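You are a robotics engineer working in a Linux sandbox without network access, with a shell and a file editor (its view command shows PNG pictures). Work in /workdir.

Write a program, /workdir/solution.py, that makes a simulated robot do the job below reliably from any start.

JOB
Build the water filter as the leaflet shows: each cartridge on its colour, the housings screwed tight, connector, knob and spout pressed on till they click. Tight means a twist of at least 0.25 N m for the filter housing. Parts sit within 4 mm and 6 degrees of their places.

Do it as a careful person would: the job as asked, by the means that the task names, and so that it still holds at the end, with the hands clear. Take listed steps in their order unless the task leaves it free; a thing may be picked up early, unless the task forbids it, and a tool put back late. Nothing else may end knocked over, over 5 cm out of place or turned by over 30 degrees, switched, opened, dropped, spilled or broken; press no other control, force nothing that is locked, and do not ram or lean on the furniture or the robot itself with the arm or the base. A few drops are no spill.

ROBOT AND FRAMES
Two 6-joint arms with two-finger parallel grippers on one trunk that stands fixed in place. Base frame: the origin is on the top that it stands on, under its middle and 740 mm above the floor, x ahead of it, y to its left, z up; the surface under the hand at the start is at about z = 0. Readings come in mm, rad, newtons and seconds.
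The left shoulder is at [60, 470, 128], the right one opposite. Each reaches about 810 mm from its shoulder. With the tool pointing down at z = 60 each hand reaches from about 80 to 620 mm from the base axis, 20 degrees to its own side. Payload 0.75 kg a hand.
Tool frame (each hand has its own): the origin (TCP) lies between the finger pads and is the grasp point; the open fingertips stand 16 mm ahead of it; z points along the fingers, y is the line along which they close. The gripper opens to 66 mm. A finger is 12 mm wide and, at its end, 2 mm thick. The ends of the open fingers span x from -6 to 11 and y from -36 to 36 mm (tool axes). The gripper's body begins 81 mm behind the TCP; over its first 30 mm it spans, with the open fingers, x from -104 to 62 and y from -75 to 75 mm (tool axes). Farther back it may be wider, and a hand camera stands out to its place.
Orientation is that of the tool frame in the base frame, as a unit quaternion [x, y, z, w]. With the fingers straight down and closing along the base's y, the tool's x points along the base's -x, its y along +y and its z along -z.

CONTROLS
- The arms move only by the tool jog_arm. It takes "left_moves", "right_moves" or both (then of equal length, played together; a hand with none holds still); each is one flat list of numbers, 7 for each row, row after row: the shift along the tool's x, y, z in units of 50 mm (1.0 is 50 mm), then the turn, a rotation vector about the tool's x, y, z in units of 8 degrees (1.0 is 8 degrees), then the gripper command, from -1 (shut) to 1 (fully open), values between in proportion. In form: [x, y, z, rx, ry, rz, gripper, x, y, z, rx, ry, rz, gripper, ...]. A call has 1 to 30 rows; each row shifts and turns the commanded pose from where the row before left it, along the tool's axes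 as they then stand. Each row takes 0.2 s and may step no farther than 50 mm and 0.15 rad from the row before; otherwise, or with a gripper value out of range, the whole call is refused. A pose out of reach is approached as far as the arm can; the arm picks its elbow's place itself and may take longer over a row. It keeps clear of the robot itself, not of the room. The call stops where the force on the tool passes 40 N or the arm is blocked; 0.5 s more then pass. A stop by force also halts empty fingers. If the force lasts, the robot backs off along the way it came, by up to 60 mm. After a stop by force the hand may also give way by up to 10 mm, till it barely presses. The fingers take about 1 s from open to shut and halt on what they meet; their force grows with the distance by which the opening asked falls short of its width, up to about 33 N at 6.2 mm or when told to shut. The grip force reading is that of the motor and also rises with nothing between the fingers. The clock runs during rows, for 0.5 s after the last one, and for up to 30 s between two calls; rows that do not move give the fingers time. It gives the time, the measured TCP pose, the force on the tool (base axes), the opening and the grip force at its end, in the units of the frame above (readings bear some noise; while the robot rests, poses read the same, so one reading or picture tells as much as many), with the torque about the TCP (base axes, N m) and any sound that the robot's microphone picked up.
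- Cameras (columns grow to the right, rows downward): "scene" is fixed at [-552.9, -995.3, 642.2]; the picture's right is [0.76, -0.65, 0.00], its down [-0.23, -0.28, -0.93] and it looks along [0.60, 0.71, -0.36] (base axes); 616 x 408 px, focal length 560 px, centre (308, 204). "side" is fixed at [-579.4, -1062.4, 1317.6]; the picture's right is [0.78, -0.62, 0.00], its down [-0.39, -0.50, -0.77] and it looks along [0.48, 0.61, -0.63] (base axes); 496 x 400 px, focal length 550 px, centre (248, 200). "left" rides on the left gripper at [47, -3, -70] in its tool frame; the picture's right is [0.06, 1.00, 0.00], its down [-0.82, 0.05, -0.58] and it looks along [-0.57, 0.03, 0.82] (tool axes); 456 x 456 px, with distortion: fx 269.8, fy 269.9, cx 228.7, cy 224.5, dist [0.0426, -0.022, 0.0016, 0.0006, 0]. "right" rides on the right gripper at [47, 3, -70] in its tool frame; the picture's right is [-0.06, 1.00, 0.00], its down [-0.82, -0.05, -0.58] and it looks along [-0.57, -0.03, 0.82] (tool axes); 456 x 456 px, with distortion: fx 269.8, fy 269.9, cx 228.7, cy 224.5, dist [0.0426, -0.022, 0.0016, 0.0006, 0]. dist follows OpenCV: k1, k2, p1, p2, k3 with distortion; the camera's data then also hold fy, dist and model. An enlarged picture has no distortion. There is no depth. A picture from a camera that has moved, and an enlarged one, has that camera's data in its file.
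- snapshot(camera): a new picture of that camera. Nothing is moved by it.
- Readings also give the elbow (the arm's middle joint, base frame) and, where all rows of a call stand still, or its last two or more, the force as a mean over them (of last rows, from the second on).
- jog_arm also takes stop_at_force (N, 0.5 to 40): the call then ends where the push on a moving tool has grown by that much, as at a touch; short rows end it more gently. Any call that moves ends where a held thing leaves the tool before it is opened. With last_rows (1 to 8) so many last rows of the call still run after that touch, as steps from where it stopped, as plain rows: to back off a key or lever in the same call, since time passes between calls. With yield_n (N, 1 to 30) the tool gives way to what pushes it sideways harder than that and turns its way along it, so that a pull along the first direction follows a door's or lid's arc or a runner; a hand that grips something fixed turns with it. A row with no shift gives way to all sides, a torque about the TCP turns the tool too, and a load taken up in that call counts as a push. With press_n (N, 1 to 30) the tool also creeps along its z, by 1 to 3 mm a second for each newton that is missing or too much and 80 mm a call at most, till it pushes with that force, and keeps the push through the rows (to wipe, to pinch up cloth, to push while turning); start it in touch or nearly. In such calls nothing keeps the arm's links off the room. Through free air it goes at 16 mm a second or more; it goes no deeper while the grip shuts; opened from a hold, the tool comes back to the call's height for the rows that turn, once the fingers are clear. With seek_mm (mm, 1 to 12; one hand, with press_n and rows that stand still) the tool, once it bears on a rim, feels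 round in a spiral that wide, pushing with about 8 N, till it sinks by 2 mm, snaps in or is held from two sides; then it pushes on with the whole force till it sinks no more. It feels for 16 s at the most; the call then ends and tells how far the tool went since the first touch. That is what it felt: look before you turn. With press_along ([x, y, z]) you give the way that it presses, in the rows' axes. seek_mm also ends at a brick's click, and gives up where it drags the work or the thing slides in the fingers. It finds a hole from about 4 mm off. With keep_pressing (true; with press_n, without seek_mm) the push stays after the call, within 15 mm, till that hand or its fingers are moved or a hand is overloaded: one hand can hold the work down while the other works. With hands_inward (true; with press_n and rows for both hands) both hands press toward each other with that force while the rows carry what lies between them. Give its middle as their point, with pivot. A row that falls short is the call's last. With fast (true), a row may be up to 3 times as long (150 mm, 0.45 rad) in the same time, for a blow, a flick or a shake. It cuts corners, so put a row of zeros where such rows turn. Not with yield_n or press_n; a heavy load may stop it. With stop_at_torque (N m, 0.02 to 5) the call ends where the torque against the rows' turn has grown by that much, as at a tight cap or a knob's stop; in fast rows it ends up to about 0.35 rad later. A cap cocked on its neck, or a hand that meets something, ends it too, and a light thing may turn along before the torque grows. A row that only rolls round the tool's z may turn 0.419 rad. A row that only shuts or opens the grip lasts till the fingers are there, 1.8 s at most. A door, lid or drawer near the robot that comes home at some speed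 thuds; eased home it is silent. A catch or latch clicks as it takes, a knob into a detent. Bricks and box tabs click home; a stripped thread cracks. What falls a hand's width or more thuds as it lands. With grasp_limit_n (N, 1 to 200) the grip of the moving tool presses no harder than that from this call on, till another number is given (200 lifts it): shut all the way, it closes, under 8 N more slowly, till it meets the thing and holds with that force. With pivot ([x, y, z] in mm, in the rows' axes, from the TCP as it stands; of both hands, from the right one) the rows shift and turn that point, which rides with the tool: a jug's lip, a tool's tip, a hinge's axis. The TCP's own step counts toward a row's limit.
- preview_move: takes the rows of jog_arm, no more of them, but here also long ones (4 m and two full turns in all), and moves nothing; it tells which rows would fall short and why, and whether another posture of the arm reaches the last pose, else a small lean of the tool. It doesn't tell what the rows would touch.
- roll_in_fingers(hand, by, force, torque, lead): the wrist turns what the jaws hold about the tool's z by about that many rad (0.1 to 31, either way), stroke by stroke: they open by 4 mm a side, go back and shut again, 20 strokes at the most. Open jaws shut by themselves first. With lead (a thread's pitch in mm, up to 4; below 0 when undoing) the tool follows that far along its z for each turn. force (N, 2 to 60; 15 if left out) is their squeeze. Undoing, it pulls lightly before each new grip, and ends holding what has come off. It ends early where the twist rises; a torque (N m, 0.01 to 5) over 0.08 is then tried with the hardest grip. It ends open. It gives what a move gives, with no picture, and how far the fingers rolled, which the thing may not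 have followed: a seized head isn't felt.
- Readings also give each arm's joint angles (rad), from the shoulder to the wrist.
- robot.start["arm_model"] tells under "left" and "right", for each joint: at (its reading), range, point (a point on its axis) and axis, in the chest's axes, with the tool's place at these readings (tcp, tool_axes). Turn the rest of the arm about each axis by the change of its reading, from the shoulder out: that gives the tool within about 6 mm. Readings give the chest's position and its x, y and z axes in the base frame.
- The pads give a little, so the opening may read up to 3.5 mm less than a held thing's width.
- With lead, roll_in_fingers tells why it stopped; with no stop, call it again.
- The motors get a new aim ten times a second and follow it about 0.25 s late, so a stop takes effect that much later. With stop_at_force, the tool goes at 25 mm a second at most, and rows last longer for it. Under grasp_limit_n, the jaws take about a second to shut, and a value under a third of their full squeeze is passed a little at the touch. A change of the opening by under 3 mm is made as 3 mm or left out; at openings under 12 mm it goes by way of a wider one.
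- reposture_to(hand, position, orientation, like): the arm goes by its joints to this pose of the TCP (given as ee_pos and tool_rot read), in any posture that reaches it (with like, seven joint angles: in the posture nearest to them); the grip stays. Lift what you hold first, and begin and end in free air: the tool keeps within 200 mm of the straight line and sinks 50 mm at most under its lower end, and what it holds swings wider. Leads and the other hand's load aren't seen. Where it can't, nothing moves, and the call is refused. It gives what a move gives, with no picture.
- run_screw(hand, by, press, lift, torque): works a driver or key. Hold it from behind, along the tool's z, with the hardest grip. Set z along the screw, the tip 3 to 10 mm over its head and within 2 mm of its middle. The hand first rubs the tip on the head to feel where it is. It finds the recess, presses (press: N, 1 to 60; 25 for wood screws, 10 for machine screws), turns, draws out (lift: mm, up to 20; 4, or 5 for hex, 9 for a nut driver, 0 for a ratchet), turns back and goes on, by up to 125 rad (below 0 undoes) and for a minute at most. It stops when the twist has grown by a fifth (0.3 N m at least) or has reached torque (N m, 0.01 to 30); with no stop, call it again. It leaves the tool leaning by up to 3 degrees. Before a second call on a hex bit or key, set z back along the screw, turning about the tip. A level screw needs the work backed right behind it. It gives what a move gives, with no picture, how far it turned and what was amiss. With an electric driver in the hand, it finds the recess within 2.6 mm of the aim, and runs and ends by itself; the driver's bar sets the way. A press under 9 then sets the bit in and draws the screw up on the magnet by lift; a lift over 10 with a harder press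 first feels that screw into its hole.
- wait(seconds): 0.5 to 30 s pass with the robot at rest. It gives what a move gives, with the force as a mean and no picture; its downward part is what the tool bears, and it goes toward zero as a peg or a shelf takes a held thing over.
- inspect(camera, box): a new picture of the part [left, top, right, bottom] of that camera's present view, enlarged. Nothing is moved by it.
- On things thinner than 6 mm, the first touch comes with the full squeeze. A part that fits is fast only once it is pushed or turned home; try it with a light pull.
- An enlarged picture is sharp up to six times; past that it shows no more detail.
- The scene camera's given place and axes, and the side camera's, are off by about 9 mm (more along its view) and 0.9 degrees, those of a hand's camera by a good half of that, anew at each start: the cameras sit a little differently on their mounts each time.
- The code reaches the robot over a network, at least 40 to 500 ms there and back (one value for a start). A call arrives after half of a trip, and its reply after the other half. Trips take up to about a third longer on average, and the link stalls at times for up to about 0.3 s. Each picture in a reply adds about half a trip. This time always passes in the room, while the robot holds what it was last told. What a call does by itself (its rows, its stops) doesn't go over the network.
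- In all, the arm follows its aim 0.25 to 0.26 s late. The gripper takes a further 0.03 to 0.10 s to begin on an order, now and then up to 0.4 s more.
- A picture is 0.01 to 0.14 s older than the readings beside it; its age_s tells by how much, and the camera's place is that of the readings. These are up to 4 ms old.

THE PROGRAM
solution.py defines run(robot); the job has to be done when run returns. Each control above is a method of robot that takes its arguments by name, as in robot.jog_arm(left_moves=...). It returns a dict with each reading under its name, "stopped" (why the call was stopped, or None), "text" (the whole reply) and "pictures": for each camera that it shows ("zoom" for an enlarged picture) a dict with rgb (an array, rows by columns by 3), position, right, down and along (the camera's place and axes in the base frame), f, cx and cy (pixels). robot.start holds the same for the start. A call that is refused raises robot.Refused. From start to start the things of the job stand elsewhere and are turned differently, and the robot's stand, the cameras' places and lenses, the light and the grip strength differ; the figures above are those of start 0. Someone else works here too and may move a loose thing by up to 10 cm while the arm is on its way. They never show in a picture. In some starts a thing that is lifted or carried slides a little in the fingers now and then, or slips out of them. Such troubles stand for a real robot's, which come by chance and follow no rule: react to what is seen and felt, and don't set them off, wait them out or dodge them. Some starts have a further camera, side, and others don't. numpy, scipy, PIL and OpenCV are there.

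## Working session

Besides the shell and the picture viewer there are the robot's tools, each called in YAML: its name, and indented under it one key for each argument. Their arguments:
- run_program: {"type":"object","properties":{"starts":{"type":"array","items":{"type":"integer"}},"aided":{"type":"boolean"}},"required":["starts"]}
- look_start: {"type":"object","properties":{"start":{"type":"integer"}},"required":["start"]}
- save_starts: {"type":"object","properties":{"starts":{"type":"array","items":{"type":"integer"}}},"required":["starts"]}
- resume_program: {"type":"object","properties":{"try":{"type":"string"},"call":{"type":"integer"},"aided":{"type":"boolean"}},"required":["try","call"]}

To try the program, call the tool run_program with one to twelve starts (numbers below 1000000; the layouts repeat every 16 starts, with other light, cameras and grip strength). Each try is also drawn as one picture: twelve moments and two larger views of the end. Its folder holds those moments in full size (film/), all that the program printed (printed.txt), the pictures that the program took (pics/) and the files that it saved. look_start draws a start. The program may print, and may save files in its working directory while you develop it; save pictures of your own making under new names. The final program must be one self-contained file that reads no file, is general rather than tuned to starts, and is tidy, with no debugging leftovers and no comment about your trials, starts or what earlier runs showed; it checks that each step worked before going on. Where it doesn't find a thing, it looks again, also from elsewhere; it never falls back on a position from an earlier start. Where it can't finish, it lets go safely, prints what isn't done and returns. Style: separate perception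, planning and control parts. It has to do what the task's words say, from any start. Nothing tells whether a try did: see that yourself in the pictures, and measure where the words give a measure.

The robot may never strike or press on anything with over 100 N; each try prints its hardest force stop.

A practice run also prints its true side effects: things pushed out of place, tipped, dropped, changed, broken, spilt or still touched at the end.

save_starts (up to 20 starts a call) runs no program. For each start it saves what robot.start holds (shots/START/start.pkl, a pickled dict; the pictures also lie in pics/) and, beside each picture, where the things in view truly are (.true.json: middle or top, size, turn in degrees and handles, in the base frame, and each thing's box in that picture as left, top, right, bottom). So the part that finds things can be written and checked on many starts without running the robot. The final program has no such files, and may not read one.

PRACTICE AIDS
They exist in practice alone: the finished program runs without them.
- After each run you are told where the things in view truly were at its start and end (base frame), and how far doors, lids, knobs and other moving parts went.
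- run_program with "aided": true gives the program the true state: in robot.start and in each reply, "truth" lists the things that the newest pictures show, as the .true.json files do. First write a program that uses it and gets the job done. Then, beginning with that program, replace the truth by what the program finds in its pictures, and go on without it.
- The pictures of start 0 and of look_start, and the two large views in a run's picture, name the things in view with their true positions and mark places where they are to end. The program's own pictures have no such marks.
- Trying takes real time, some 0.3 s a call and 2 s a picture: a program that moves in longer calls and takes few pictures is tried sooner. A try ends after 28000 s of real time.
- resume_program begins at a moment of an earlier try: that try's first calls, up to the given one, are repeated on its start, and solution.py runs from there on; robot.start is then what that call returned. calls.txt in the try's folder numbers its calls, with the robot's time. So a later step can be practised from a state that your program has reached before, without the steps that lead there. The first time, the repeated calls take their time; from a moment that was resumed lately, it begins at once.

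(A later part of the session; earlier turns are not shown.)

```bash
cd /workdir; cat src/d_fitting.py
```

```text
# ======================================================================
# Perception: fitting shapes to the edges in pictures
# ======================================================================

# How much thicker or thinner than its model a thing may look, which mustn't be taken for a change of distance.
SWELLING = 0.15


def picture_pose(picture):
    u, _, vt = np.linalg.svd(np.c_[picture["right"], picture["down"], picture["along"]])
    return pose(u @ vt, picture["position"])


class View:
    """A picture of a hand camera, with the readings at which it was taken."""

    def __init__(self, picture, linkage, joints, opening):
        self.linkage, self.joints, self.opening = linkage, joints, opening
        self.focal = np.array([picture["f"], picture.get("fy", picture["f"])])
        self.centre = np.array([picture["cx"], picture["cy"]]) - 0.5
        self.lens = np.array(picture.get("dist", np.zeros(5)))
        self.rgb = np.asarray(picture["rgb"], np.uint8)
        self.size = np.array(self.rgb.shape[1::-1])
        self.image = cv2.GaussianBlur(self.rgb.astype(np.float32), (0, 0), 0.7)
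        self.locate()

    def locate(self):
        """Place the camera, and mask the fingers, by the arm's present calibration."""
        self.tool = self.linkage.true_tool(self.joints)
        self.pose = self.tool @ self.linkage.camera_mount()
        self.from_world = inverse(self.pose)
        fingers = np.zeros(self.rgb.shape[:2], np.uint8)
        for side, k in itertools.product((1, -1), range(len(FINGER_SECTIONS) - 1)):
            corners = carry(self.tool, finger_corners(self.opening, side, FINGER_SECTIONS[k:k + 2]))
            cv2.fillConvexPoly(fingers, cv2.convexHull(self.project(corners).round().astype(np.int32)), 1)
        rim = self.focal[0] * (0.012 if self.linkage.calibrated else 0.09)
        self.clear = cv2.distanceTransform(1 - fingers, cv2.DIST_L2, 3) > rim

    def move(self, correction):
        self.pose = correction @ self.pose
        self.from_world = inverse(self.pose)

    def pixels(self, points):
        """Pixels of points given in the camera's frame."""
        x = points[..., :2] / np.maximum(points[..., 2:], 1.0)
        k1, k2, p1, p2, _ = self.lens
        near = np.clip(x, -1, 1)
        r2, xy = (near ** 2).sum(-1, keepdims=True), near[..., :1] * near[..., 1:]
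        x = x * (1 + k1 * r2 + k2 * r2 ** 2) + 2 * xy * [p1, p2] + (r2 + 2 * near ** 2) * [p2, p1]
        return np.clip(x * self.focal + self.centre, -2e4, 2e4)

    def project(self, points):
        return self.pixels(carry(self.from_world, points))

    def shows(self, pixels, border=2):
        inside = ((pixels >= border) & (pixels <= self.size - 1 - border)).all(-1)
        at = np.clip(pixels.round().astype(int), 0, self.size - 1)
        return inside & self.clear[at[..., 1], at[..., 0]]

    def meets_table(self, rays):
        ways = rays @ self.pose[:3, :3].T
        x = self.pose[0, 3] + ways[:, 0] * self.pose[2, 3] / np.maximum(-ways[:, 2], 1e-6)
        return (ways[:, 2] < -0.1) & (x > -70) & (x < 730)

    def sample(self, pixels, image=None):
        image = self.image if image is None else image
        at = pixels.astype(np.float32)
        return cv2.remap(image, at[..., 0], at[..., 1], cv2.INTER_LINEAR, borderMode=cv2.BORDER_REPLICATE)


def outline(solid, step):
    """Points and tangents along the edges of a solid that is given in the camera's frame."""
    eye, half = -solid.frame[:3, 3] @ solid.frame[:3, :3], solid.half
    points, tangents = [np.zeros((0, 3))], [np.zeros((0, 3))]

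    def add_line(a, b):
        n = max(1, int(np.linalg.norm(b - a) / step))
        points.append(a + (b - a) * (np.arange(n)[:, None] + 0.5) / n)
        tangents.append(np.tile(unit(b - a), (n, 1)))

    if not solid.is_round:
        for axis, i, j in itertools.product(range(3), (1, -1), (1, -1)):
            add_line(half * np.roll([-1, i, j], axis), half * np.roll([1, i, j], axis))
    else:
        for radius, z in itertools.product((solid.radius, solid.bore), (-half[2], half[2])):
            if radius and solid.rims:
                points.append(circle(radius, z, max(8, int(2 * np.pi * radius / step))))
                tangents.append(points[-1][:, [1, 0, 2]] * [-1, 1, 0] / radius)
        away = np.hypot(eye[0], eye[1])
        for side in (1, -1) if away > solid.radius else ():
            a = np.arctan2(eye[1], eye[0]) + side * np.arccos(solid.radius / away)
            foot = solid.radius * np.array([np.cos(a), np.sin(a), 0])
            add_line(foot - half[2] * UP, foot + half[2] * UP)
    return carry(solid.frame, np.vstack(points)), np.vstack(tangents) @ solid.frame[:3, :3].T


@dataclass
class Edges:
    """Edge points that a view should show, with the change of colour along their outward normals."""
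    points: np.ndarray
    pixels: np.ndarray
    normals: np.ndarray
    contrast: np.ndarray
    shiny: np.ndarray


def in_front_of(others, rays):
    """Those of the solids (camera frame) that any of the rays may meet."""
    if not others:
        return []
    centres = np.array([s.frame[:3, 3] for s in others])
    sizes = np.array([np.linalg.norm(s.half) for s in others])
    along = np.maximum(centres @ rays.T, 0).max(1)
    return [s for s, met in zip(others, (centres ** 2).sum(1) - along ** 2 < (sizes + 3) ** 2) if met]


def telling_colour(a, b):
    """The mix of channels that tells the colours a from b, even with one of them in shadow."""
    brighter = np.log(np.linalg.norm(a, axis=1, keepdims=True) / np.linalg.norm(b, axis=1, keepdims=True))
    return unit(a) - unit(b) + unit(unit(a) + unit(b)) * (brighter - np.clip(brighter, -0.3, 0.3))


def expected_edges(view, solids, others, most=260):
    """The visible edges of the solids (base frame) among the others; None if there are too few."""
    solids, others = placed(solids, view.from_world), placed(others, view.from_world)
    span = 2 * max(np.linalg.norm(s.half) for s in solids)
    spacing = [max(min(5 * np.linalg.norm(s.frame[:3, 3]) / view.focal[0], span / 16), span / 120) for s in solids]
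    outlines = [outline(s, step) for s, step in zip(solids, spacing)]
    points, tangents = map(np.vstack, zip(*outlines))
    owner = np.repeat(np.arange(len(solids)), [len(p) for p, _ in outlines])
    keep = np.flatnonzero((points[:, 2] > 20) & view.shows(view.pixels(points), 3))
    if len(keep) < 12:
        return None
    keep = keep[::1 + len(keep) // (4 * most)]
    points, tangents, owner = points[keep], tangents[keep], owner[keep]
    depth = np.linalg.norm(points, axis=1)
    across = unit(np.cross(points, tangents)) * depth[:, None] / 1500
    scene = solids + in_front_of(others, unit(points))
    rays = unit(np.vstack([points + across, points - across]))
    hit, which = cast(scene, rays)
    which[(which < 0) & ~view.meets_table(rays)] = -2
    hit, which = hit.reshape(2, -1), which.reshape(2, -1)
    colours = np.array([ANY_COLOUR if s.colour in CHANGEFUL else s.colour for s in scene] + [ANY_COLOUR, TABLE], float)
    contrast = telling_colour(*colours[which])
    alike = np.linalg.norm(contrast, axis=1) < 0.08
    stands_out = np.abs(np.minimum(hit[0], 1e4) - np.minimum(hit[1], 1e4)) > 8
    own = which == owner
    keep = np.where(own, np.abs(hit - depth) < 5, hit > depth - 0.6).all(0)
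    keep &= (own[0] != own[1]) & (stands_out | ~alike)
    if keep.sum() < 10:
        return None
    contrast[alike] = np.nan
    outward = np.where(own[0], -1, 1)[:, None]
    points, tangents, across, contrast = (a[keep] for a in (points, tangents, outward * across, outward * contrast))
    pixels = view.pixels(points)
    normals = unit(view.pixels(points + 0.1 * tangents) - pixels)[:, ::-1] * [-1, 1]
    normals *= np.sign(((view.pixels(points + across) - pixels) * normals).sum(1))[:, None]
    return Edges(points, pixels, normals, unit(contrast), np.isnan(colours[owner[keep], :1]))


def match_edges(view, edges, reach):
    """For each expected edge point: how many pixels off the picture has it, and how clearly."""
    offsets = np.linspace(-1, 1, 33) * (reach + 1)
    lines = edges.pixels[:, None] + offsets[:, None] * edges.normals[:, None]
    ahead, behind = (view.sample(lines + side * edges.normals[:, None]) for side in (1, -1))
    change = ahead - behind
    unsigned = np.isnan(edges.contrast[:, :1])
    strength = np.where(unsigned, np.linalg.norm(change, axis=2),
                        np.einsum("nkc,nc->nk", change, np.nan_to_num(edges.contrast)))
    peak = view.shows(lines)
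    peak[:, 1:-1] &= (strength[:, 1:-1] >= strength[:, :-2]) & (strength[:, 1:-1] > strength[:, 2:])
    clarity = peak * np.clip((strength / ((ahead + behind).mean(2) / 2 + 30) - 0.04) / 0.14, 0, 1)
    # Highlights on chrome are stronger than its outline, so there the outermost clear edge counts.
    farther_out = np.maximum.accumulate(clarity[:, :1:-1], 1)[:, ::-1]
    merit = np.where(edges.shiny, clarity[:, 1:-1] * (1 - 0.8 * farther_out),
                     np.sqrt(np.maximum(peak * strength, 0))[:, 1:-1]) * np.exp(-0.5 * (offsets[1:-1] / reach) ** 2)
    i, j = np.arange(len(merit)), merit.argmax(1) + 1
    a, b, c = strength[i, j - 1], strength[i, j], strength[i, j + 1]
    fraction = 0.5 * np.clip((a - c) / np.minimum(a - 2 * b + c, -1e-6), -1, 1)
    return offsets[j] + fraction * (offsets[1] - offsets[0]), clarity[i, j]


def edge_slopes(view, edges, centre):
    """Pixels that the edges move for a shift of the shape, a turn about the centre (base axes) and a swelling."""
    moved = view.pixels(edges.points[:, None] + 0.01 * view.from_world[:3, :3].T) - edges.pixels[:, None]
    slopes = np.einsum("nkc,nc->nk", moved, edges.normals) / 0.01
    return np.c_[slopes, np.cross(carry(view.pose, edges.points) - centre, slopes), np.linalg.norm(slopes, axis=1)]


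@dataclass
class Fit:
    pose: np.ndarray
    score: float = 0.0
    count: int = 0
    information: np.ndarray = field(default_factory=lambda: np.zeros((6, 6)))
    likeness: float = 0.0

    @property
    def merit(self):
        return self.score * max(self.likeness, 0.0)


def slack(shift_mm, turn_deg, axes=np.eye(3), pivot=(0, 0, 0)):
    """Information matrix of a guess that may be off by so much along and about the axes.

    The turns are about the pivot, which is given from the guess's origin.
    """
    spread = np.r_[np.broadcast_to(shift_mm, 3), np.broadcast_to(turn_deg, 3) * DEG]
    at_pivot = np.eye(6)
    at_pivot[:3, 3:] = np.cross(np.eye(3), pivot).T
    local = np.kron(np.eye(2), axes.T) @ at_pivot / spread[:, None]
    return local.T @ local


def keep_depth(view, point, frame, spread):
    """Information matrix that keeps a point of the thing in that frame at its distance from the camera."""
    return slack((50, 50, spread), 90, swing(UP, unit(point - view.pose[:3, 3])), point - frame[:3, 3])


def fit_shape(views, solids, guess, prior, others=(), reaches=(7, 4, 2, 1.5)):
    """Move the shape from the guess till its edges lie on those of the views.

    The reaches, in pixels of an unenlarged picture, say how far to search in each round.
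    """
    result = Fit(guess)
    for reach in reaches:
        found = []
        for view in views:
            edges = expected_edges(view, placed(solids, result.pose), others)
            if edges is not None:
                scale = max(1.0, view.focal[0] / 350)
                off, clarity = match_edges(view, edges, reach * scale)
                found.append(np.c_[edge_slopes(view, edges, result.pose[:3, 3]) / scale, off / scale, clarity])
        if not found:
            return Fit(guess)
        found = np.vstack(found)
        slopes, off, clarity = found[:, :7], found[:, 7], found[:, 8]
        pull, step = np.r_[prior @ difference(guess, result.pose), 0], np.zeros(7)
        for width in reach / np.array([1, 1.5, 2, 3]):
            weights = clarity / (1 + ((off - slopes @ step) / width) ** 2) ** 2
            weights *= min(1.0, 150 * len(views) / len(off)) / max(1.0, width) ** 2
            information = (slopes.T * weights) @ slopes
            step = np.linalg.solve(information + block_diag(prior, SWELLING ** -2), (slopes.T * weights) @ off + pull)
        score = np.mean(clarity * (np.abs(off - slopes @ step) < 1))
        result = Fit(nudged(result.pose, step[:6]), score, len(off), information[:6, :6])
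    return result
```

View /tmp/m.png

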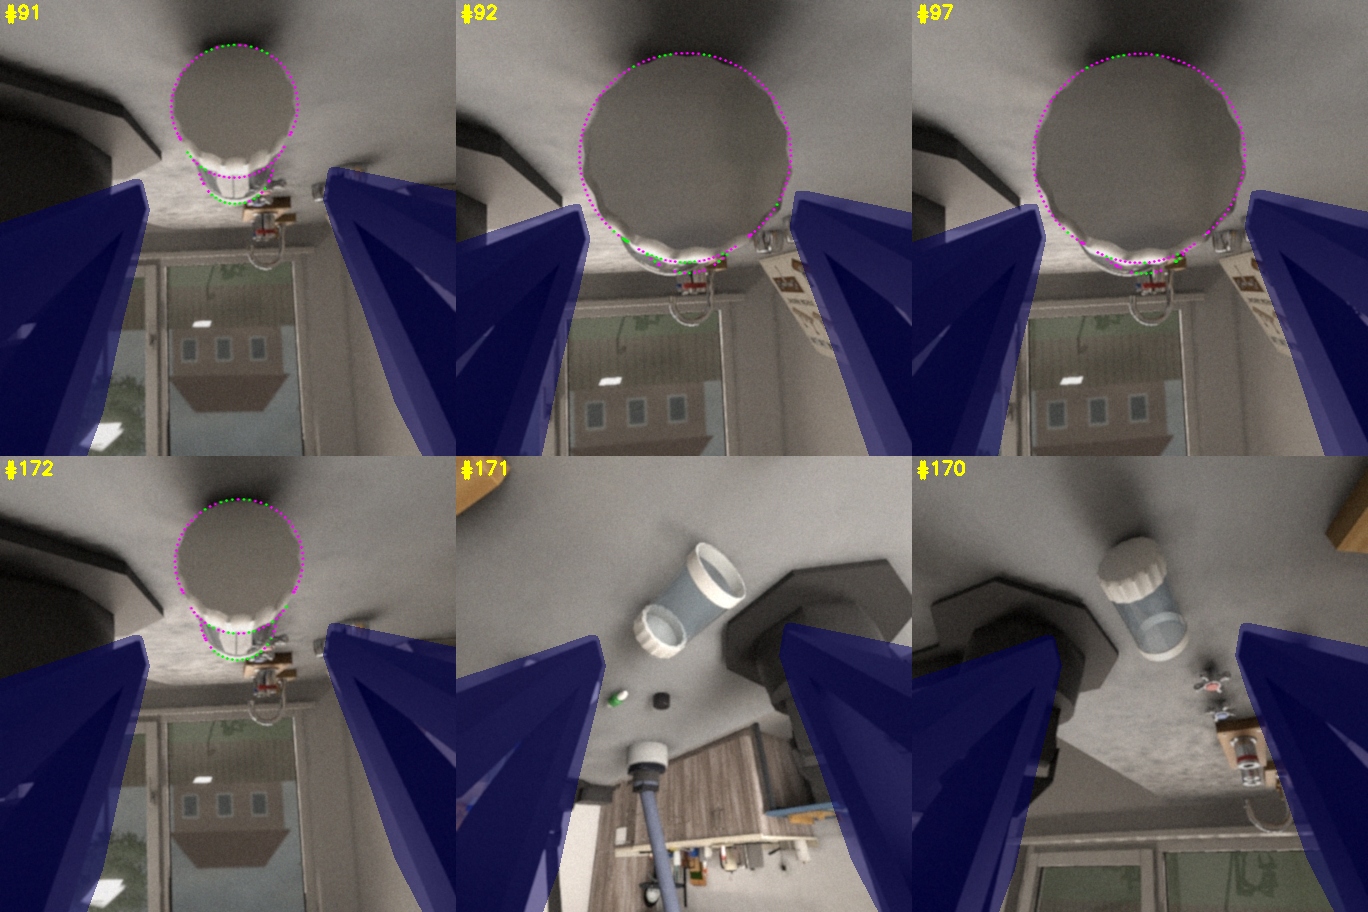

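```bash
cd /workdir; cat src/f_finding.py; cat dev/common.py
```

```text
# ======================================================================
# Perception: finding things
# ======================================================================

CELL = 3.0
WHOLE_TABLE = np.array([[-30, -660], [690, 690]])


def colour_features(rgb):
    """Brightness and two colour differences, such that light and colour cast only add to them."""
    r, g, b = np.moveaxis(np.log(np.asarray(rgb, np.float32) + 25), -1, 0)
    return np.stack([(r + g + b) / 3, 0.9 * (r - g), 0.7 * (b - (r + g) / 2)], -1)


def covered(view, solids):
    """Mask of the pixels that the solids take up."""
    mask = np.zeros(view.rgb.shape[:2], np.uint8)
    for s in solids:
        if s.is_round:
            corners = np.vstack([circle(s.radius + 1, z) for z in (-s.half[2], s.half[2])])
        else:
            corners = lattice(*(np.linspace(-h, h, 5) for h in s.half + 1))
        points = carry(view.from_world @ s.frame, corners)
        points = points[points[:, 2] > 10]
        if len(points):
            cv2.fillConvexPoly(mask, cv2.convexHull(view.pixels(points).round().astype(np.int32)), 1)
    return mask


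def appearance(view, kind):
    """The picture in which to seek the kind. Chrome has no colour of its own, so for it fine contrast counts as brightness."""
    if kind is not SPOUT:
        return view.image
    detail = np.abs(view.image - cv2.GaussianBlur(view.image, (0, 0), 2.0)).mean(2)
    return cv2.merge([100 + 8 * cv2.GaussianBlur(np.minimum(detail, 12), (0, 0), 1.2)] * 3)


def overhead(kind, views, level, region, known):
    """The plane at that height as the views show it, the bare table being zero."""
    xs, ys = (np.arange(low, high, CELL) for low, high in region.T)
    cells = np.stack([*np.meshgrid(xs, ys, indexing="ij"), np.full((len(xs), len(ys)), level)], -1)
    total, weight = np.zeros(cells.shape, np.float32), np.zeros(cells.shape[:2], np.float32)
    for view in views:
        pixels = view.project(cells)
        seen = view.shows(pixels)
        if seen.sum() > 50:
            seen &= view.sample(pixels, covered(view, known)) == 0
        if seen.sum() <= 50:
            continue
        features = colour_features(view.sample(pixels, appearance(view, kind)))
        share = seen * (300 / np.linalg.norm(cells - view.pose[:3, 3], axis=-1)) ** 4
        total += share[..., None] * (features - np.median(features[seen], 0))
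        weight += share
    return cells, total / np.maximum(weight, 1e-6)[..., None]


def solid_features(solids, which):
    return colour_features(np.array([s.colour for s in solids] + [TABLE])[which])


def template(kind, frame):
    """The thing seen from above, with a mask of it and a margin around it."""
    steps = np.arange(-int(kind.size / 2 / CELL) - 6, int(kind.size / 2 / CELL) + 7) * CELL
    rays = unit(lattice(steps, steps, -4000))
    lowered = shift(z=-4000) @ frame
    _, which = cast(placed(kind.shape, lowered), rays)
    inside = (cast(placed(kind.hull, lowered), rays)[1] >= 0).reshape(len(steps), -1)
    mask = cv2.distanceTransform((~inside).astype(np.uint8), cv2.DIST_L2, 3) < np.clip(kind.size / 4, 9, 18) / CELL
    features = solid_features(kind.shape, which).reshape(*mask.shape, 3)
    return cv2.GaussianBlur(features, (0, 0), 0.8), mask.astype(np.float32)


def resemblance(picture, features, mask, yaw):
    """Correlation of the picture with the turned template, at each cell; faint contrast counts less."""
    middle = (len(mask) - 1) / 2
    turning = cv2.getRotationMatrix2D((middle, middle), yaw / DEG, 1)
    mask = cv2.warpAffine(mask, turning, mask.shape)
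    features = cv2.warpAffine(features, turning, mask.shape, borderMode=cv2.BORDER_REPLICATE)
    features -= np.einsum("ijc,ij->c", features, mask) / mask.sum()
    energy = np.einsum("ijc,ijc,ij", features, features, mask)

    def summed(image, kernel):
        return cv2.filter2D(image, -1, kernel, borderType=cv2.BORDER_CONSTANT)

    agreement = sum(summed(picture[..., c], features[..., c] * mask) for c in range(3))
    variance = summed((picture ** 2).sum(-1), mask) - (summed(picture, mask) ** 2).sum(-1) / mask.sum()
    return agreement / np.sqrt(energy * (np.maximum(variance, 0) + 0.25 * energy))


def guesses(kind, rest, views, region, known, count):
    """The poses in which the thing best matches the view from above."""
    margin = kind.size / 2 + 18
    cells, picture = overhead(kind, views, rest.level, region + [[-margin], [margin]], known)
    features, mask = template(kind, rest.pose)
    yaws = np.arange(0, 360, 15 if kind.size < 130 else 7.5) * DEG if rest.has_heading else [0.0]
    scores = np.array([resemblance(picture, features, mask, yaw) for yaw in yaws])
    best = scores.max(0) * ((cells[..., :2] >= region[0]) & (cells[..., :2] <= region[1])).all(-1)
    found = []
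    while len(found) < count and best.max() > 0.25:
        i, j = np.unravel_index(best.argmax(), best.shape)
        found.append(flat(*cells[i, j, :2], yaws[scores[:, i, j].argmax()]))
        best[np.linalg.norm(cells - cells[i, j], axis=-1) < min(kind.size / 2, 45)] = 0
    turns = np.arange(0, 360, 180 if kind.size > 70 else 45) * DEG if rest.has_heading else [0.0]
    return [place @ about(2, angle) @ rest.pose for place in found for angle in turns]


def likeness(kind, view, frame, others):
    """Correlation between the colours that the view shows on and around the thing, and those expected."""
    solids, others = placed(kind.shape, view.from_world @ frame), placed(others, view.from_world)
    corners = np.vstack([carry(s.frame, lattice(*np.outer(s.half, [-1, 1]))) for s in solids])
    spots = np.clip(corners[:, :2] / np.maximum(corners[:, 2:], 10), -1, 1)
    low, high = spots.min(0), spots.max(0)
    rays = unit(lattice(*np.linspace(low - (high - low) / 6, high + (high - low) / 6, 36).T, 1))
    scene = solids + in_front_of(others, rays)
    _, which = cast(scene, rays)
    own = (which >= 0) & (which < len(solids))
    pixels = view.pixels(100 * rays)
    near = cv2.dilate(own.reshape(36, 36).astype(np.uint8), np.ones((9, 9))).ravel() > 0
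    use = near & view.shows(pixels)
    if (use & own).sum() < 12:
        return 0.0
    expected = solid_features(scene, which[use])
    seen = colour_features(view.sample(pixels[use][None], appearance(view, kind))[0])
    expected, seen = expected - expected.mean(0), seen - seen.mean(0)
    energy = (expected ** 2).sum() + 1e-6
    return (expected * seen).sum() / np.sqrt(energy * ((seen ** 2).sum() + 0.1 * energy))


def views_of(kind, frame, views, others, count=3):
    """The views that show the thing best: whole, large and not hidden."""
    points = carry(frame, surface_points(kind.hull))
    merits = []
    for view in views:
        local = carry(view.from_world, points)
        shown = view.shows(view.pixels(local)) & (local[:, 2] > 20)
        if others and shown.any():
            shown &= cast(placed(others, view.from_world), unit(local))[0] > np.linalg.norm(local, axis=1) - 15
        merits.append((shown.mean() > 0.25) * shown.mean() ** 2 * view.focal[0] / np.linalg.norm(local.mean(0)))
    return [views[k] for k in np.argsort(merits)[::-1][:count] if merits[k] > 0]


def surface_points(solids):
    """Points spread through the solids, a little under their surface."""
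    def section(s):
        if s.is_round:
            return np.vstack([circle((s.radius + s.bore) / 2, 0, 3) * bool(s.bore), circle(0.88 * s.radius, 0, 8)])
        return lattice(*np.outer(s.half[:2], [-0.85, 0, 0.85]), 0)

    return np.vstack([carry(s.frame, section(s) + z * s.half[2] * UP) for s in solids for z in (-0.9, 0, 0.9)])


def resting_slack(kind, frame, shift_mm):
    """How far a thing that rests on something may be from the pose."""
    upright_and_round = kind.is_round and abs(frame[2, 2]) > 0.9
    return slack((shift_mm, shift_mm, 1.5), (0.4, 0.4, 0.01 if upright_and_round else shift_mm * 1.5),
                 pivot=frame[:3, :3] @ kind.middle)


def judge(kind, views, guess, prior, others, reaches=(7, 4, 2, 1.5)):
    """Fit the thing from the guess, and rate the fit by its edges and its colours."""
    result = fit_shape(views, kind.shape, guess, prior, others, reaches)
    if result.count:
        result.likeness = np.mean([likeness(kind, view, result.pose, others) for view in views])
    return result


def candidates(kind, views, others, hiding, region):
    """Fits of the kind, in all its ways to rest, within the region."""
    fits = []
    for rest in kind.rests:
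        for guess in guesses(kind, rest, views, region, hiding, 7 if kind.size > 70 else 9):
            best_views = views_of(kind, guess, views, others)
            if best_views:
                fits.append(judge(kind, best_views, guess, resting_slack(kind, guess, 6), others))
    return fits


def spot_base(view, expected=None):
    """The best fit of the base in one view of an arm that may be well off its readings."""
    wide = (14, 10, 7, 4, 2, 1.5)
    fits = [Fit(expected)] if expected is None else [judge(BASE, [view], expected, slack(12, 3), FURNITURE, wide)]
    if fits[0].score < 0.68:
        region = WHOLE_TABLE if expected is None else expected[:2, 3] + [[-70], [70]]
        fits += [judge(BASE, [view], guess, slack(20, (5, 5, 8)), FURNITURE, wide)
                 for guess in guesses(BASE, BASE.rests[0], [view], region, FURNITURE, 2)
                 if expected is None or guess[:3, 0] @ expected[:3, 0] > 0.9]
    return max(fits, key=lambda fit: fit.merit * min(fit.count / 140, 1))
import pickle,json,glob,time,os,sys
for f in sorted(glob.glob('/workdir/src/*.py')): exec(compile(open(f).read(),f,'exec'))
np.set_printoptions(precision=2,suppress=True,linewidth=200)
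def grid(ims,n,name='/tmp/m.png'):
    ims=list(ims); ims+=[0*ims[0]]*(-len(ims)%n)
    cv2.imwrite(name,np.vstack([np.hstack(ims[i:i+n]) for i in range(0,len(ims),n)])[...,::-1])
def draw(view,solids,M,others=(),scale=1,im=None,mask=False):
    if im is None:
        im=view.rgb.copy()
        if mask: im[~view.clear]=im[~view.clear]//2+np.uint8([0,0,90])
        im=cv2.resize(im,None,fx=scale,fy=scale,interpolation=cv2.INTER_CUBIC)
    E=expected_edges(view,placed(solids,M),list(others))
    if E is not None:
        s=max(1,view.focal[0]/350); off,w=match_edges(view,E,1.5*s)
        for u,r,c in zip(E.pixels,off/s,w):
            cv2.circle(im,tuple(np.int32(((u+.5)*scale-.5)*16)),12,(0,255,0) if abs(r)<1 and c>.3 else (255,0,255),-1,cv2.LINE_AA,4)
    return im
def loadpic(f):
    p=json.load(open(f[:-4]+'.json')); p['rgb']=cv2.imread(f)[...,::-1].copy(); return p
MOUNT={'left':pose(turn(np.array([-28.05,-26.47,83.67])*DEG),[47.3,-2.8,-70.4]),'right':pose(turn(np.array([-26.86,-28.56,90.25])*DEG),[47.3,2.85,-69.55])}
def load_survey(d):
    D=pickle.load(open(d+'/survey.pkl','rb')); K={}
    for side in SHOULDERS:
        K[side]=Linkage(side,D['mounts'][side]); K[side].errors=D['errors'][side]; K[side].calibrated=True
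    return K,[View(p,K[side],j,o) for side,p,j,o in D['log']],D['base']
def survey_dir(s): return ([d for d in sorted(glob.glob(f'../runs/0*_start{s}')) if os.path.exists(d+'/survey.pkl')] or [None])[-1]
KINDS={k.name:k for k in [BASE,RING,BOARD,HOLDER,HOUSING,CONNECTOR,KNOB,SPOUT,LEAFLET,*CARTRIDGES.values()]}
def load_scene(s):
    S=Scene()
    for n,p in pickle.load(open(f'/tmp/scene{s}.pkl','rb')): S.things.append(Thing(KINDS[n],p))
    S.base=S.things[0]; return S
def crop(v,im,p,r,scale):
    c=(v.project(p)*scale).astype(int); c=np.clip(c,0,im.shape[0]); im=cv2.copyMakeBorder(im,r,r,r,r,cv2.BORDER_CONSTANT); return im[c[1]:c[1]+2*r,c[0]:c[0]+2*r]
```

```bash
cd /workdir; for s in 72 94 78; do echo == $s; awk '/^! STEP 9/{f=1} f' runs/055_start$s/trace.txt | grep -a '^!' | cut -c1-230 | head -60; done
```

```text
== 72
! STEP 9 call 969 t 1480 real 2201
!  plan hose connector at [ 179. -202.] R slope -0 cost 6.8 f  STAGE [ 410.  -120.     9.4] up 0
!   picked w17.5 grip 30.7
!  plan hose connector at [410. -96.] L slope 40 cost 1.3   
!   picked w17.5 grip 30.3
!   HEARD snap call 1066
!   enter True left -0.8 push 2 call 1067
! STEP 10 call 1073 t 1625 real 2429
!  plan flow knob at [ 115. -240.] R slope 90 cost 0.9   
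!   picked w27.0 grip 30.0
!   enter False left 41.4 push 25 call 1102
!   enter False left 37.9 push 19 call 1108
!   enter False left 39.9 push 21 call 1114
!   enter False left 12.2 push 14 call 1134
!   enter False left 3.5 push 35 call 1176
!   enter False left 14.6 push 16 call 1195
!   enter False left 15.0 push 17 call 1222
! TROUBLE flow knob: it doesn't go into its place call 1227
! TROUBLE there is no room to put the flow knob down call 1231
! TROUBLE there is no room to put the flow knob down call 1234
! TROUBLE there is no room to put the flow knob down call 1234
!   seated #120 False 0.00 vs 0.00 TRUE [382. -92. 242.] y-114 t6 z[229.0, 254.0]
!    track_base #121 False 0.44/0.34/105 0.44/0.34/105 d[0. 0. 0.] r[0. 0. 0.] at [270.2 -39.5  28.8] TRUE [275. -36.  29.] y-90 t0 z[0.0, 58.0]
!   seated #121 False 0.10 vs 0.17 TRUE [ 220. -228.  228.] y-106 t5 z[216.0, 241.0]
!   seated #123 False 0.07 vs 0.04 TRUE [ 166. -101.  206.] y156 t22 z[190.0, 223.0]
! TROUBLE flow knob: there is none to be seen call 1253
!  plan flow knob at [422.  21.] R slope 75 cost 2.6 f  
! TROUBLE flow knob: it isn't where it was call 1276
!  plan flow knob at [424.  26.] R slope 75 cost 2.5 f  
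!   picked w26.6 grip 30.1
!   HEARD snap call 1331
!   enter True left -1.6 push 5 call 1332
! STEP 11 call 1339 t 1960 real 3127
!  plan filter spout at [ 477. -481.] R slope 90 cost 0.3   
!   picked w9.1 grip 30.2
!   witness [133, 134] True base 0.78/91 0.62/169 best 0.89/172 d[ 4.2 -1.   2.6] r[-0.4 -0.9 -0.2] yaw -91.0 base yaw -90.2 tilt 1.4 TRUE [ 269. -198.  195.] y-91 t1 z[115.0, 275.0]
!   witness [136, 137] True base 0.82/115 0.68/101 best 0.91/213 d[-0.   0.9 -2.2] r[ 0.4 -0.2 -0.9] yaw -91.0 base yaw -90.2 tilt 0.8 TRUE [ 265. -198.  139.] y-90 t1 z[59.0, 219.0]
!   HEARD snap call 1405
!   enter True left -1.1 push 3 call 1406
! END call 1412 t 2081 real 3329
== 94
! STEP 9 call 841 t 1255 real 1955
!  plan hose connector at [ 407. -390.] R slope -0 cost 13.7   STAGE [ 440.  -330.     9.4] up 0
!   picked w17.4 grip 32.9
!  plan hose connector at [ 440. -306.] R slope 40 cost 1.4   
!   picked w17.6 grip 32.8
!   HEARD snap call 933
!   enter True left -1.0 push 2 call 934
! STEP 10 call 940 t 1379 real 2174
!  plan flow knob at [ 388. -206.] R slope 90 cost 1.2   
!   picked w26.7 grip 33.6
!   enter False left 47.1 push 15 call 969
!   enter False left 17.4 push 15 call 1013
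!   enter False left 17.5 push 14 call 1060
!   enter False left 16.5 push 14 call 1096
!   enter False left 16.8 push 14 call 1127
!   enter False left 16.9 push 15 call 1166
!   enter False left 16.7 push 14 call 1192
! TROUBLE flow knob: it doesn't go into its place call 1198
! TROUBLE there is no room to put the flow knob down call 1201
! TROUBLE there is no room to put the flow knob down call 1205
! TROUBLE there is no room to put the flow knob down call 1205
!    track_base #106 False 0.00/0.00/0 0.00/0.00/0 0.00/0.00/0 0.00/0.00/0 0.00/0.00/0 0.00/0.00/0 0.00/0.00/0 d[0. 0. 0.] r[0. 0. 0.] at [138.9 -92.4  28.8] TRUE [139. -96.  29.] y96 t0 z[0.0, 58.0]
!   seated #106 False 0.00 vs 0.00 TRUE [ 377. -110.  247.] y123 t8 z[234.0, 260.0]
!    track_base #107 False 0.45/0.53/100 0.43/0.53/100 d[0. 0. 0.] r[0. 0. 0.] at [138.9 -92.4  28.8] TRUE [139. -96.  29.] y96 t0 z[0.0, 58.0]
!   seated #107 False 0.00 vs 0.00 TRUE [143. -24. 225.] y154 t7 z[212.0, 237.0]
!   seated #109 False 0.06 vs 0.04 TRUE [239. -29. 206.] y-145 t24 z[189.0, 223.0]
! TROUBLE flow knob: there is none to be seen call 1224
!  plan flow knob at [362.   5.] R slope 90 cost 2.7   
! TROUBLE flow knob: it isn't where it was call 1247
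!  plan flow knob at [368.  17.] L slope 90 cost 0.9   
!   picked w27.2 grip 33.0
!   HEARD snap call 1298
!   enter True left -1.8 push 4 call 1299
! STEP 11 call 1307 t 1816 real 3260
!  plan filter spout at [ 488. -453.] R slope 30 cost 8.2 f PASS 
!   picked w8.5 grip 32.8
!   witness [122, 123] True base 0.81/80 0.79/192 best 0.87/162 d[0.9 1.5 0.7] r[ 1.2 -1.6  2.5] yaw 100.0 base yaw 97.5 tilt 3.4 TRUE [130.  67. 188.] y97 t3 z[106.0, 269.0]
!   witness [125, 126] True base 0.86/96 0.83/114 best 0.88/210 d[-0.9  0.1 -0.8] r[-0.1  0.3  0.1] yaw 97.8 base yaw 97.5 tilt 0.9 TRUE [132.  67. 142.] y95 t1 z[62.0, 222.0]
!   HEARD snap call 1404
!   enter True left 0.6 push 1 call 1405
! END call 1411 t 1973 real 3524
== 78
! STEP 9 call 810 t 1189 real 1760
!  plan hose connector at [ 408. -391.] R slope -0 cost 13.3   STAGE [ 335.  -345.     9.4] up 0
!   picked w17.6 grip 32.9
!  plan hose connector at [ 335. -321.] R slope 40 cost 1.3   
!   picked w17.6 grip 33.1
!   HEARD snap call 902
!   enter True left -0.1 push 4 call 903
! STEP 10 call 910 t 1311 real 2004
!  plan flow knob at [ 389. -206.] R slope 90 cost 1.4   
!   picked w26.6 grip 32.8
!   enter False left 16.6 push 15 call 966
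!   enter False left 14.9 push 14 call 997
!   enter False left 18.3 push 15 call 1040
!   enter False left 10.7 push 15 call 1073
!    track_base #96 False 0.37/0.63/63 0.36/0.63/62 0.06/0.65/71 0.26/0.63/59 0.18/0.62/113 0.10/0.55/110 0.36/0.63/62 d[0. 0. 0.] r[0. 0. 0.] at [148.7 -55.4  27.6] TRUE [150. -74.  29.] y96 t0 z[0.0, 58.0]
!   enter False left 10.6 push 14 call 1118
!    track_base #97 False 0.34/0.61/61 0.36/0.60/61 0.05/0.63/71 0.37/0.60/62 0.13/0.61/112 0.08/0.57/113 0.37/0.65/64 d[0. 0. 0.] r[0. 0. 0.] at [148.7 -55.4  27.6] TRUE [151. -75.  29.] y96 t0 z[0.0, 58.0]
!   enter False left 14.8 push 15 call 1152
!    track_base #98 False 0.30/0.62/61 0.32/0.61/61 0.04/0.59/78 0.31/0.67/63 0.06/0.61/111 0.10/0.62/114 0.32/0.69/61 d[0. 0. 0.] r[0. 0. 0.] at [148.7 -55.4  27.6] TRUE [151. -75.  29.] y96 t0 z[0.0, 58.0]
! TROUBLE flow knob: the arm is at the end of its reach call 1165
!  plan flow knob at [320.  55.] L slope 90 cost 0.8   
!   picked w26.6 grip 32.9
!    track_base #102 False 0.26/0.40/102 0.24/0.39/99 d[0. 0. 0.] r[0. 0. 0.] at [148.7 -55.4  27.6] TRUE [151. -75.  29.] y96 t0 z[0.0, 58.0]
!   HEARD snap call 1248
!   enter True left -0.4 push 2 call 1249
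! STEP 11 call 1256 t 1703 real 2836
!  plan filter spout at [ 487. -453.] R slope 45 cost 9.2  PASS 
!   picked w8.0 grip 33.3
!   witness [114, 115] True base 0.81/68 0.79/184 best 0.79/90 d[-1.1  2.   3.4] r[ -0.1   1.1 -10.6] yaw 86.6 base yaw 97.2 tilt 1.7 TRUE [144.  90. 201.] y96 t1 z[121.0, 282.0]
!   witness [117, 118] True base 0.79/83 0.86/114 best 0.96/133 d[-0.4  0.8 -0.6] r[ 1.1 -0.1  8.9] yaw 106.1 base yaw 97.0 tilt 1.1 TRUE [143.  94. 142.] y107 t1 z[62.0, 222.0]
!   HEARD snap call 1354
!   enter True left -1.6 push -1 call 1355
! END call 1361 t 1862 real 3091
```

```bash
cd /workdir; cat src/c_part_models.py
```

```text
# ======================================================================
# Models: the things on the table
# ======================================================================

WHITE, TABLE, BLACK, GLASS = (190, 190, 190), (105, 105, 105), (28, 28, 28), (112, 122, 132)
GREEN, YELLOW, BLUE = (45, 125, 55), (175, 130, 15), (25, 65, 150)
RED, WOOD, PAPER = (165, 55, 35), (145, 108, 60), (165, 160, 140)
# These look lighter or darker than what is behind them, as the light falls.
CHROME, IVORY = CHANGEFUL = (150, 150, 150), (190, 190, 188)
ANY_COLOUR = (np.nan,) * 3


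@dataclass(frozen=True, eq=False)
class Rest:
    """A way to lie on the table, and the height at which the thing then is widest."""
    pose: np.ndarray
    level: float
    has_heading: bool = True
    is_on_table: bool = True


@dataclass(frozen=True, eq=False)
class Grip:
    """A pose of the tool in a part's frame, and how much it is to be avoided."""
    tool: np.ndarray
    width: float
    cost: float


@dataclass(frozen=True, eq=False)
class Kind:
    """A kind of thing. Parts have their axis along z, and the end that goes in first at the origin."""
    name: str
    shape: list
    hull: list
    rests: list
    grips: list = ()
    is_round: bool = True

    @property
    def middle(self):
        return np.mean([s.frame[:3, 3] for s in self.hull], 0)

    @property
    def size(self):
        return 2 * max(np.linalg.norm(s.frame[:3, 3] - self.middle) + np.hypot(s.half[:2].max(), s.half[2])
                       for s in self.hull)


def standing(level, z=0.0, has_heading=False):
    return Rest(shift(z=z), level, has_heading, z == 0)


def lying(radius, length):
    return Rest(shift(z=radius) @ about(1, np.pi / 2) @ shift(z=-length / 2), radius)


def upside_down(length, level):
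    return Rest(shift(z=length) @ about(1, np.pi), level, False)


def grips(point, pad, width, costs, flip_cost=0.0, azimuth=0.0):
    """Grips that put the point between the pads, `pad` mm ahead of the TCP.

    `costs` lists the slopes (deg) at which the fingers point down the part's axis. The camera is
    on the lower side of the hand, or on the upper side in the flipped grips.
    """
    return [Grip(about(2, azimuth * DEG) @ shift(*point) @ about(1, (90 + slope) * DEG) @ about(2, flip)
                 @ shift(-3, 0, -pad), width, cost + extra)
            for slope, cost in costs.items() for flip, extra in ((0, 0), (np.pi, flip_cost))
            if extra is not None and not (flip and slope == 90)]


SLAB_TOP, COLLAR_TOP = 34.1, 50.1
COLLARS = {YELLOW: (-105, 0), BLACK: (-20, 0), BLUE: (65, 0)}
INLET, OUTLET, VALVE = (-167, 0), (162, 22), (135, -24)


def base_shape():
    solids = [block([-188.5, -48.5, 2], [188.5, 48.5, 32.2], WHITE), block([-186, -46, 2], [186, 46, SLAB_TOP], WHITE)]
    for z in (7.2, SLAB_TOP - 5.7):
        corners = lattice([-184.3, 184.3], [-44.3, 44.3], z)[[0, 1, 3, 2]]
        solids += [rod(5.7, corners[k], corners[k - 1], WHITE) for k in range(4)]
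    for colour, at in COLLARS.items():
        shaded = tuple(np.array(colour) * 0.3 + 40)
        solids += [tube(23, SLAB_TOP, COLLAR_TOP, WHITE, 19.6, at), tube(6, SLAB_TOP, 55.7, colour, 0, at),
                   tube(19.7, SLAB_TOP, COLLAR_TOP - 0.02, shaded, 19.59, at, rims=False),
                   tube(19.6, SLAB_TOP, SLAB_TOP + 0.5, shaded, 0, at, rims=False),
                   block([at[0] - 33, -50.3, 8], [at[0] + 33, -48, 26.5], colour)]
    return solids + [tube(10.9, SLAB_TOP, 49.8, GREEN, 6.2, INLET), tube(6.2, SLAB_TOP, 49, GREEN, 0, INLET, rims=False),
                     tube(5.3, SLAB_TOP, 49.01, BLACK, 0, INLET),
                     tube(10.8, SLAB_TOP, 53, CHROME, 0, OUTLET), tube(5.4, SLAB_TOP, 53.01, CHROME, 0, OUTLET),
                     tube(9.8, SLAB_TOP, 39.8, BLACK, 0, VALVE), tube(4.1, 39.8, 52.3, CHROME, 0, VALVE)]


def spout_shape():
    bend = [(34 * (1 - np.cos(a)), 0, 120 + 34 * np.sin(a)) for a in np.linspace(0, 163 * DEG, 9)]
    line = [(0, 0, 43)] + bend
    return [tube(5, 0, 17, CHROME), tube(9, 17, 43, CHROME)] + [rod(5, a, b, CHROME) for a, b in zip(line, line[1:])]


def cartridge(name, colour):
    shape = [tube(18, 0, 6.5, WHITE), tube(17.8, 6.5, 89.8, colour), tube(18, 89.8, 95.3, WHITE, 6.9),
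             tube(6.9, 89.8, 90.3, BLACK, rims=False)]
    costs = {90: 0, 75: 0.2, 60: 0.5, 45: 0.9, 30: 1.5}
    return Kind(name, shape, [tube(18, 0, 95.3, colour)], [standing(94), lying(18, 95.3)],
                grips((0, 0, 76), 8, 36, costs, 1.5))


BASE = Kind("filter base", base_shape(),
            [block([-190, -50, 0], [190, 50, SLAB_TOP], WHITE)]
            + [tube(r, SLAB_TOP, z, WHITE, 0, at) for r, z, at in [(11, 50, INLET), (11, 53, OUTLET), (10, 52, VALVE)]
               + [(23, COLLAR_TOP, at) for at in COLLARS.values()] + [(6, 56, at) for at in COLLARS.values()]],
            [standing(40, has_heading=True)], is_round=False)

RING_SHAPE = [tube(29.6, 0.05, 4.8, RED, 24.2)]
RING = Kind("sealing ring", RING_SHAPE, RING_SHAPE, [standing(4), standing(18, z=14)],
            [grip for wall in (26.85, -26.85) for pad, extra in ((12, 0), (15.6, 2)) for grip in
             grips((0, wall, 2.5), pad, 5.3, {90: extra, 75: extra + 0.5, 60: extra + 1.2, 45: extra + 2.5}, 1.5)])

# The fingertips on a ring that lies round its collar.
PRESSING_GRIP = Grip(shift(z=4.8 + FINGERTIP) @ about(1, np.pi) @ shift(x=-4), 52, 0)

CARTRIDGES = {YELLOW: cartridge("sediment cartridge", YELLOW), BLACK: cartridge("carbon cartridge", BLACK),
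              BLUE: cartridge("mineral cartridge", BLUE)}

HOUSING_SHAPE = [tube(28.7, 0, 12.2, WHITE, 27), tube(27, 12.2, 82.2, GLASS, rims=False), tube(28.1, 82.2, 100, WHITE),
                 tube(26.2, 100, 102, WHITE)]
HOUSING = Kind("filter housing", HOUSING_SHAPE, [tube(28.5, 0, 102, WHITE)],
               [lying(28.3, 102), standing(100), upside_down(102, 100)],
               grips((0, 0, 66), 3, 54, {60: 0.8, 50: 0.3, 40: 0}, 1.2)
               + grips((0, 0, 66), 3, 54, {30: 0, 20: 0.2, 10: 0.5, 0: 0.8, -45: 1})
               + grips((0, 0, 56), 11, 54, {20: 2.5, 0: 2.5, -20: 2.5})
               + grips((0, 0, 90), 3, 56, {90: 0, 75: 0.3}))
SCREWING_GRIP = Grip(shift(z=91) @ about(1, np.pi), 56, 0)
THREAD_PITCH, THREAD_LENGTH = 3.0, 6 * np.pi

KNOB = Kind("flow knob", [tube(14.3, 0, 18.7, BLACK)], [tube(14.3, 0, 21, BLACK)], [standing(12), lying(14.3, 21)],
            grips((0, 0, 12), 8, 28, {90: 0, 75: 0.4, 60: 1, 45: 2}, 1.0))

CONNECTOR_SHAPE = [tube(4.1, 0, 0.8, IVORY), tube(5, 0.8, 14, IVORY), tube(9.4, 14, 30, GREEN), tube(7.5, 30, 32, GREEN),
                   tube(4.6, 32, 37, IVORY), *cone((5.8, 4.6), 37, 43, IVORY), *cone((5.8, 4.1), 43, 49.5, IVORY),
                   tube(4.0, 49.5, 50, IVORY)]
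CONNECTOR = Kind("hose connector", CONNECTOR_SHAPE,
                 [tube(5, 0, 14, WHITE), tube(9.4, 14, 32, GREEN), tube(5, 32, 50, WHITE)], [lying(9.4, 50), standing(30)],
                 grips((0, 0, 26.5), 11, 19, {90: 0, 75: 0.1, 60: 0.6, 50: 0.2, 40: 0, 30: 0.2, 20: 0.8, 0: 0})
                 + [Grip(shift(z=25) @ about(1, np.pi / 2) @ about(2, side * np.pi / 2) @ shift(-4, 0, -11), 50, 1.5)
                    for side in (1, -1)])

SPOUT = Kind("filter spout", spout_shape(), spout_shape(),
             [Rest(shift(-20, side * -80, 10.5) @ about(0, side * -92 * DEG), 7) for side in (1, -1)],
             grips((0, 0, 126), 3, 10, {90: 0, 75: 0.3, 105: 0.4, 60: 0.8}, None)
             + grips((-34, 0, 154), 9, 10, {90: 0.5, 75: 0.5, 60: 0.6}, 0.0, 180)
             + grips((-58, 0, 144), 9, 10, {45: 1, 30: 1, 15: 1}, 0.0, 180)
             + [grip for azimuth in range(-120, 121, 30) for grip in
                grips((0, 0, 64), 9, 10, {45: 1.8, 30: 1.5}, 0.5, azimuth)]
             + [grip for azimuth in (90, -90) for grip in
                grips((0, 0, 32), 11, 18, {40: 1.5, 30: 1.5, 15: 1.5, 0: 1.5}, 0.5, azimuth)], is_round=False)
SPOUT_LANDMARKS = np.array([[0, 0, 0], [0, 0, 30], [0, 0, 80], [34, 0, 154], [66, 0, 130]], float)

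BOARD_SHAPE = [block([-35, -125, 0], [35, 125, 5], WOOD)] + [block([x - 2, -125, 5], [x + 2, 125, 14], WOOD)
                                                             for x in (-12, 12)]
BOARD = Kind("ribbed board", BOARD_SHAPE, BOARD_SHAPE, [standing(8, has_heading=True)], is_round=False)

HOLDER_HULL = [block([-35, -75, 0], [35, 75, 25], WOOD)]
HOLDER = Kind("spout holder", HOLDER_HULL + [tube(5.5, 24, 25.01, BLACK, at=(0, -40))], HOLDER_HULL,
              [standing(24, has_heading=True)], is_round=False)
SPOUT_IN_HOLDER = shift(0, 45, 4)

LEAFLET_SHAPE = placed([block([-210, 0, 0], [210, 2, 297], PAPER)], about(0, -28 * DEG))
LEAFLET = Kind("leaflet", LEAFLET_SHAPE, LEAFLET_SHAPE + [block([-210, 0.54 * z, 0], [210, 192, z], PAPER)
                                                          for z in (65, 130, 195, 262)], [], is_round=False)
# What a leaning leaflet covers of the table, as seen from the front.
LEAFLET_FOOT = Kind("foot of a leaflet", [block([-210, 0, 0], [210, 90, 1], PAPER)],
                    [block([-210, 0, 0], [210, 25, 1], PAPER)], [standing(0, has_heading=True)], is_round=False)


@dataclass(frozen=True, eq=False)
class Step:
    """Where a part goes on the base, and how hard it is pushed there (N).

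    The heights are the part's when it is home, when it is let go, when it meets the mouth of its
    seat and when it is clear of all that stands there.
    """
    kind: Kind
    at: tuple
    home: float
    let_go: float
    mouth: float
    clear: float
    push: float = 7.0
    clicks: bool = False
    yaw: float = 0.0

    @property
    def rest(self):
        """The height at which the part comes to rest when it is let go."""
        return self.let_go if self.kind is HOUSING else self.home

    def pose(self, height):
        return flat(*self.at, self.yaw, height)


# The leaflet's order. The middle collar comes first, while there is most room beside it.
COLOURS = (BLACK, YELLOW, BLUE)
STEPS = ([Step(RING, COLLARS[colour], SLAB_TOP, 54.2, 56.0, 56.0) for colour in COLOURS]
         + [Step(CARTRIDGES[colour], COLLARS[colour], SLAB_TOP, SLAB_TOP, 55.7, 55.7, 9) for colour in COLOURS]
         + [Step(HOUSING, COLLARS[colour], 39.0, 48.0, COLLAR_TOP, 129.5) for colour in COLOURS]
         + [Step(CONNECTOR, INLET, 36.0, 36.0, 50.0, 50.0, 32, True),
            Step(KNOB, VALVE, 40.0, 40.0, 52.3, 52.3, 32, True),
            Step(SPOUT, OUTLET, 36.0, 36.0, 53.0, 53.0, 24, True, -90 * DEG)])


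def hand_hull(opening=40.0):
    """Solids around a hand, for the other one to keep off."""
    tips, roots = opening / 2 + 15, opening / 2 + 26
    return [block([-14, -tips, -20], [19, tips, FINGERTIP], BLACK), block([-24, -roots, -67], [28, roots, -20], BLACK),
            block([-24, -79, -95], [28, 79, -67], BLACK), block([28, -16, -95], [66, 16, -63], BLACK),
            block([-117, -28, -140], [-24, 28, -88], BLACK), tube(48, -235, -85, BLACK)]


# The pole between the arms, and what the arms stand on.
FURNITURE = [tube(48, 0, 60, BLACK), tube(40, 60, 135, BLACK), rod(24, (0, 0, 100), (-160, 0, 570), BLACK)] + [
    tube(radius, low, high, BLACK, at=shoulder[:2])
    for shoulder in SHOULDERS.values() for radius, low, high in ((110, 0, 25), (80, 25, 90), (55, 90, 170))]
# The robot keeps its hands out of these, going by its readings.
GUARDED = [tube(120, 0, 89, BLACK, at=shoulder[:2]) for shoulder in SHOULDERS.values()]
```

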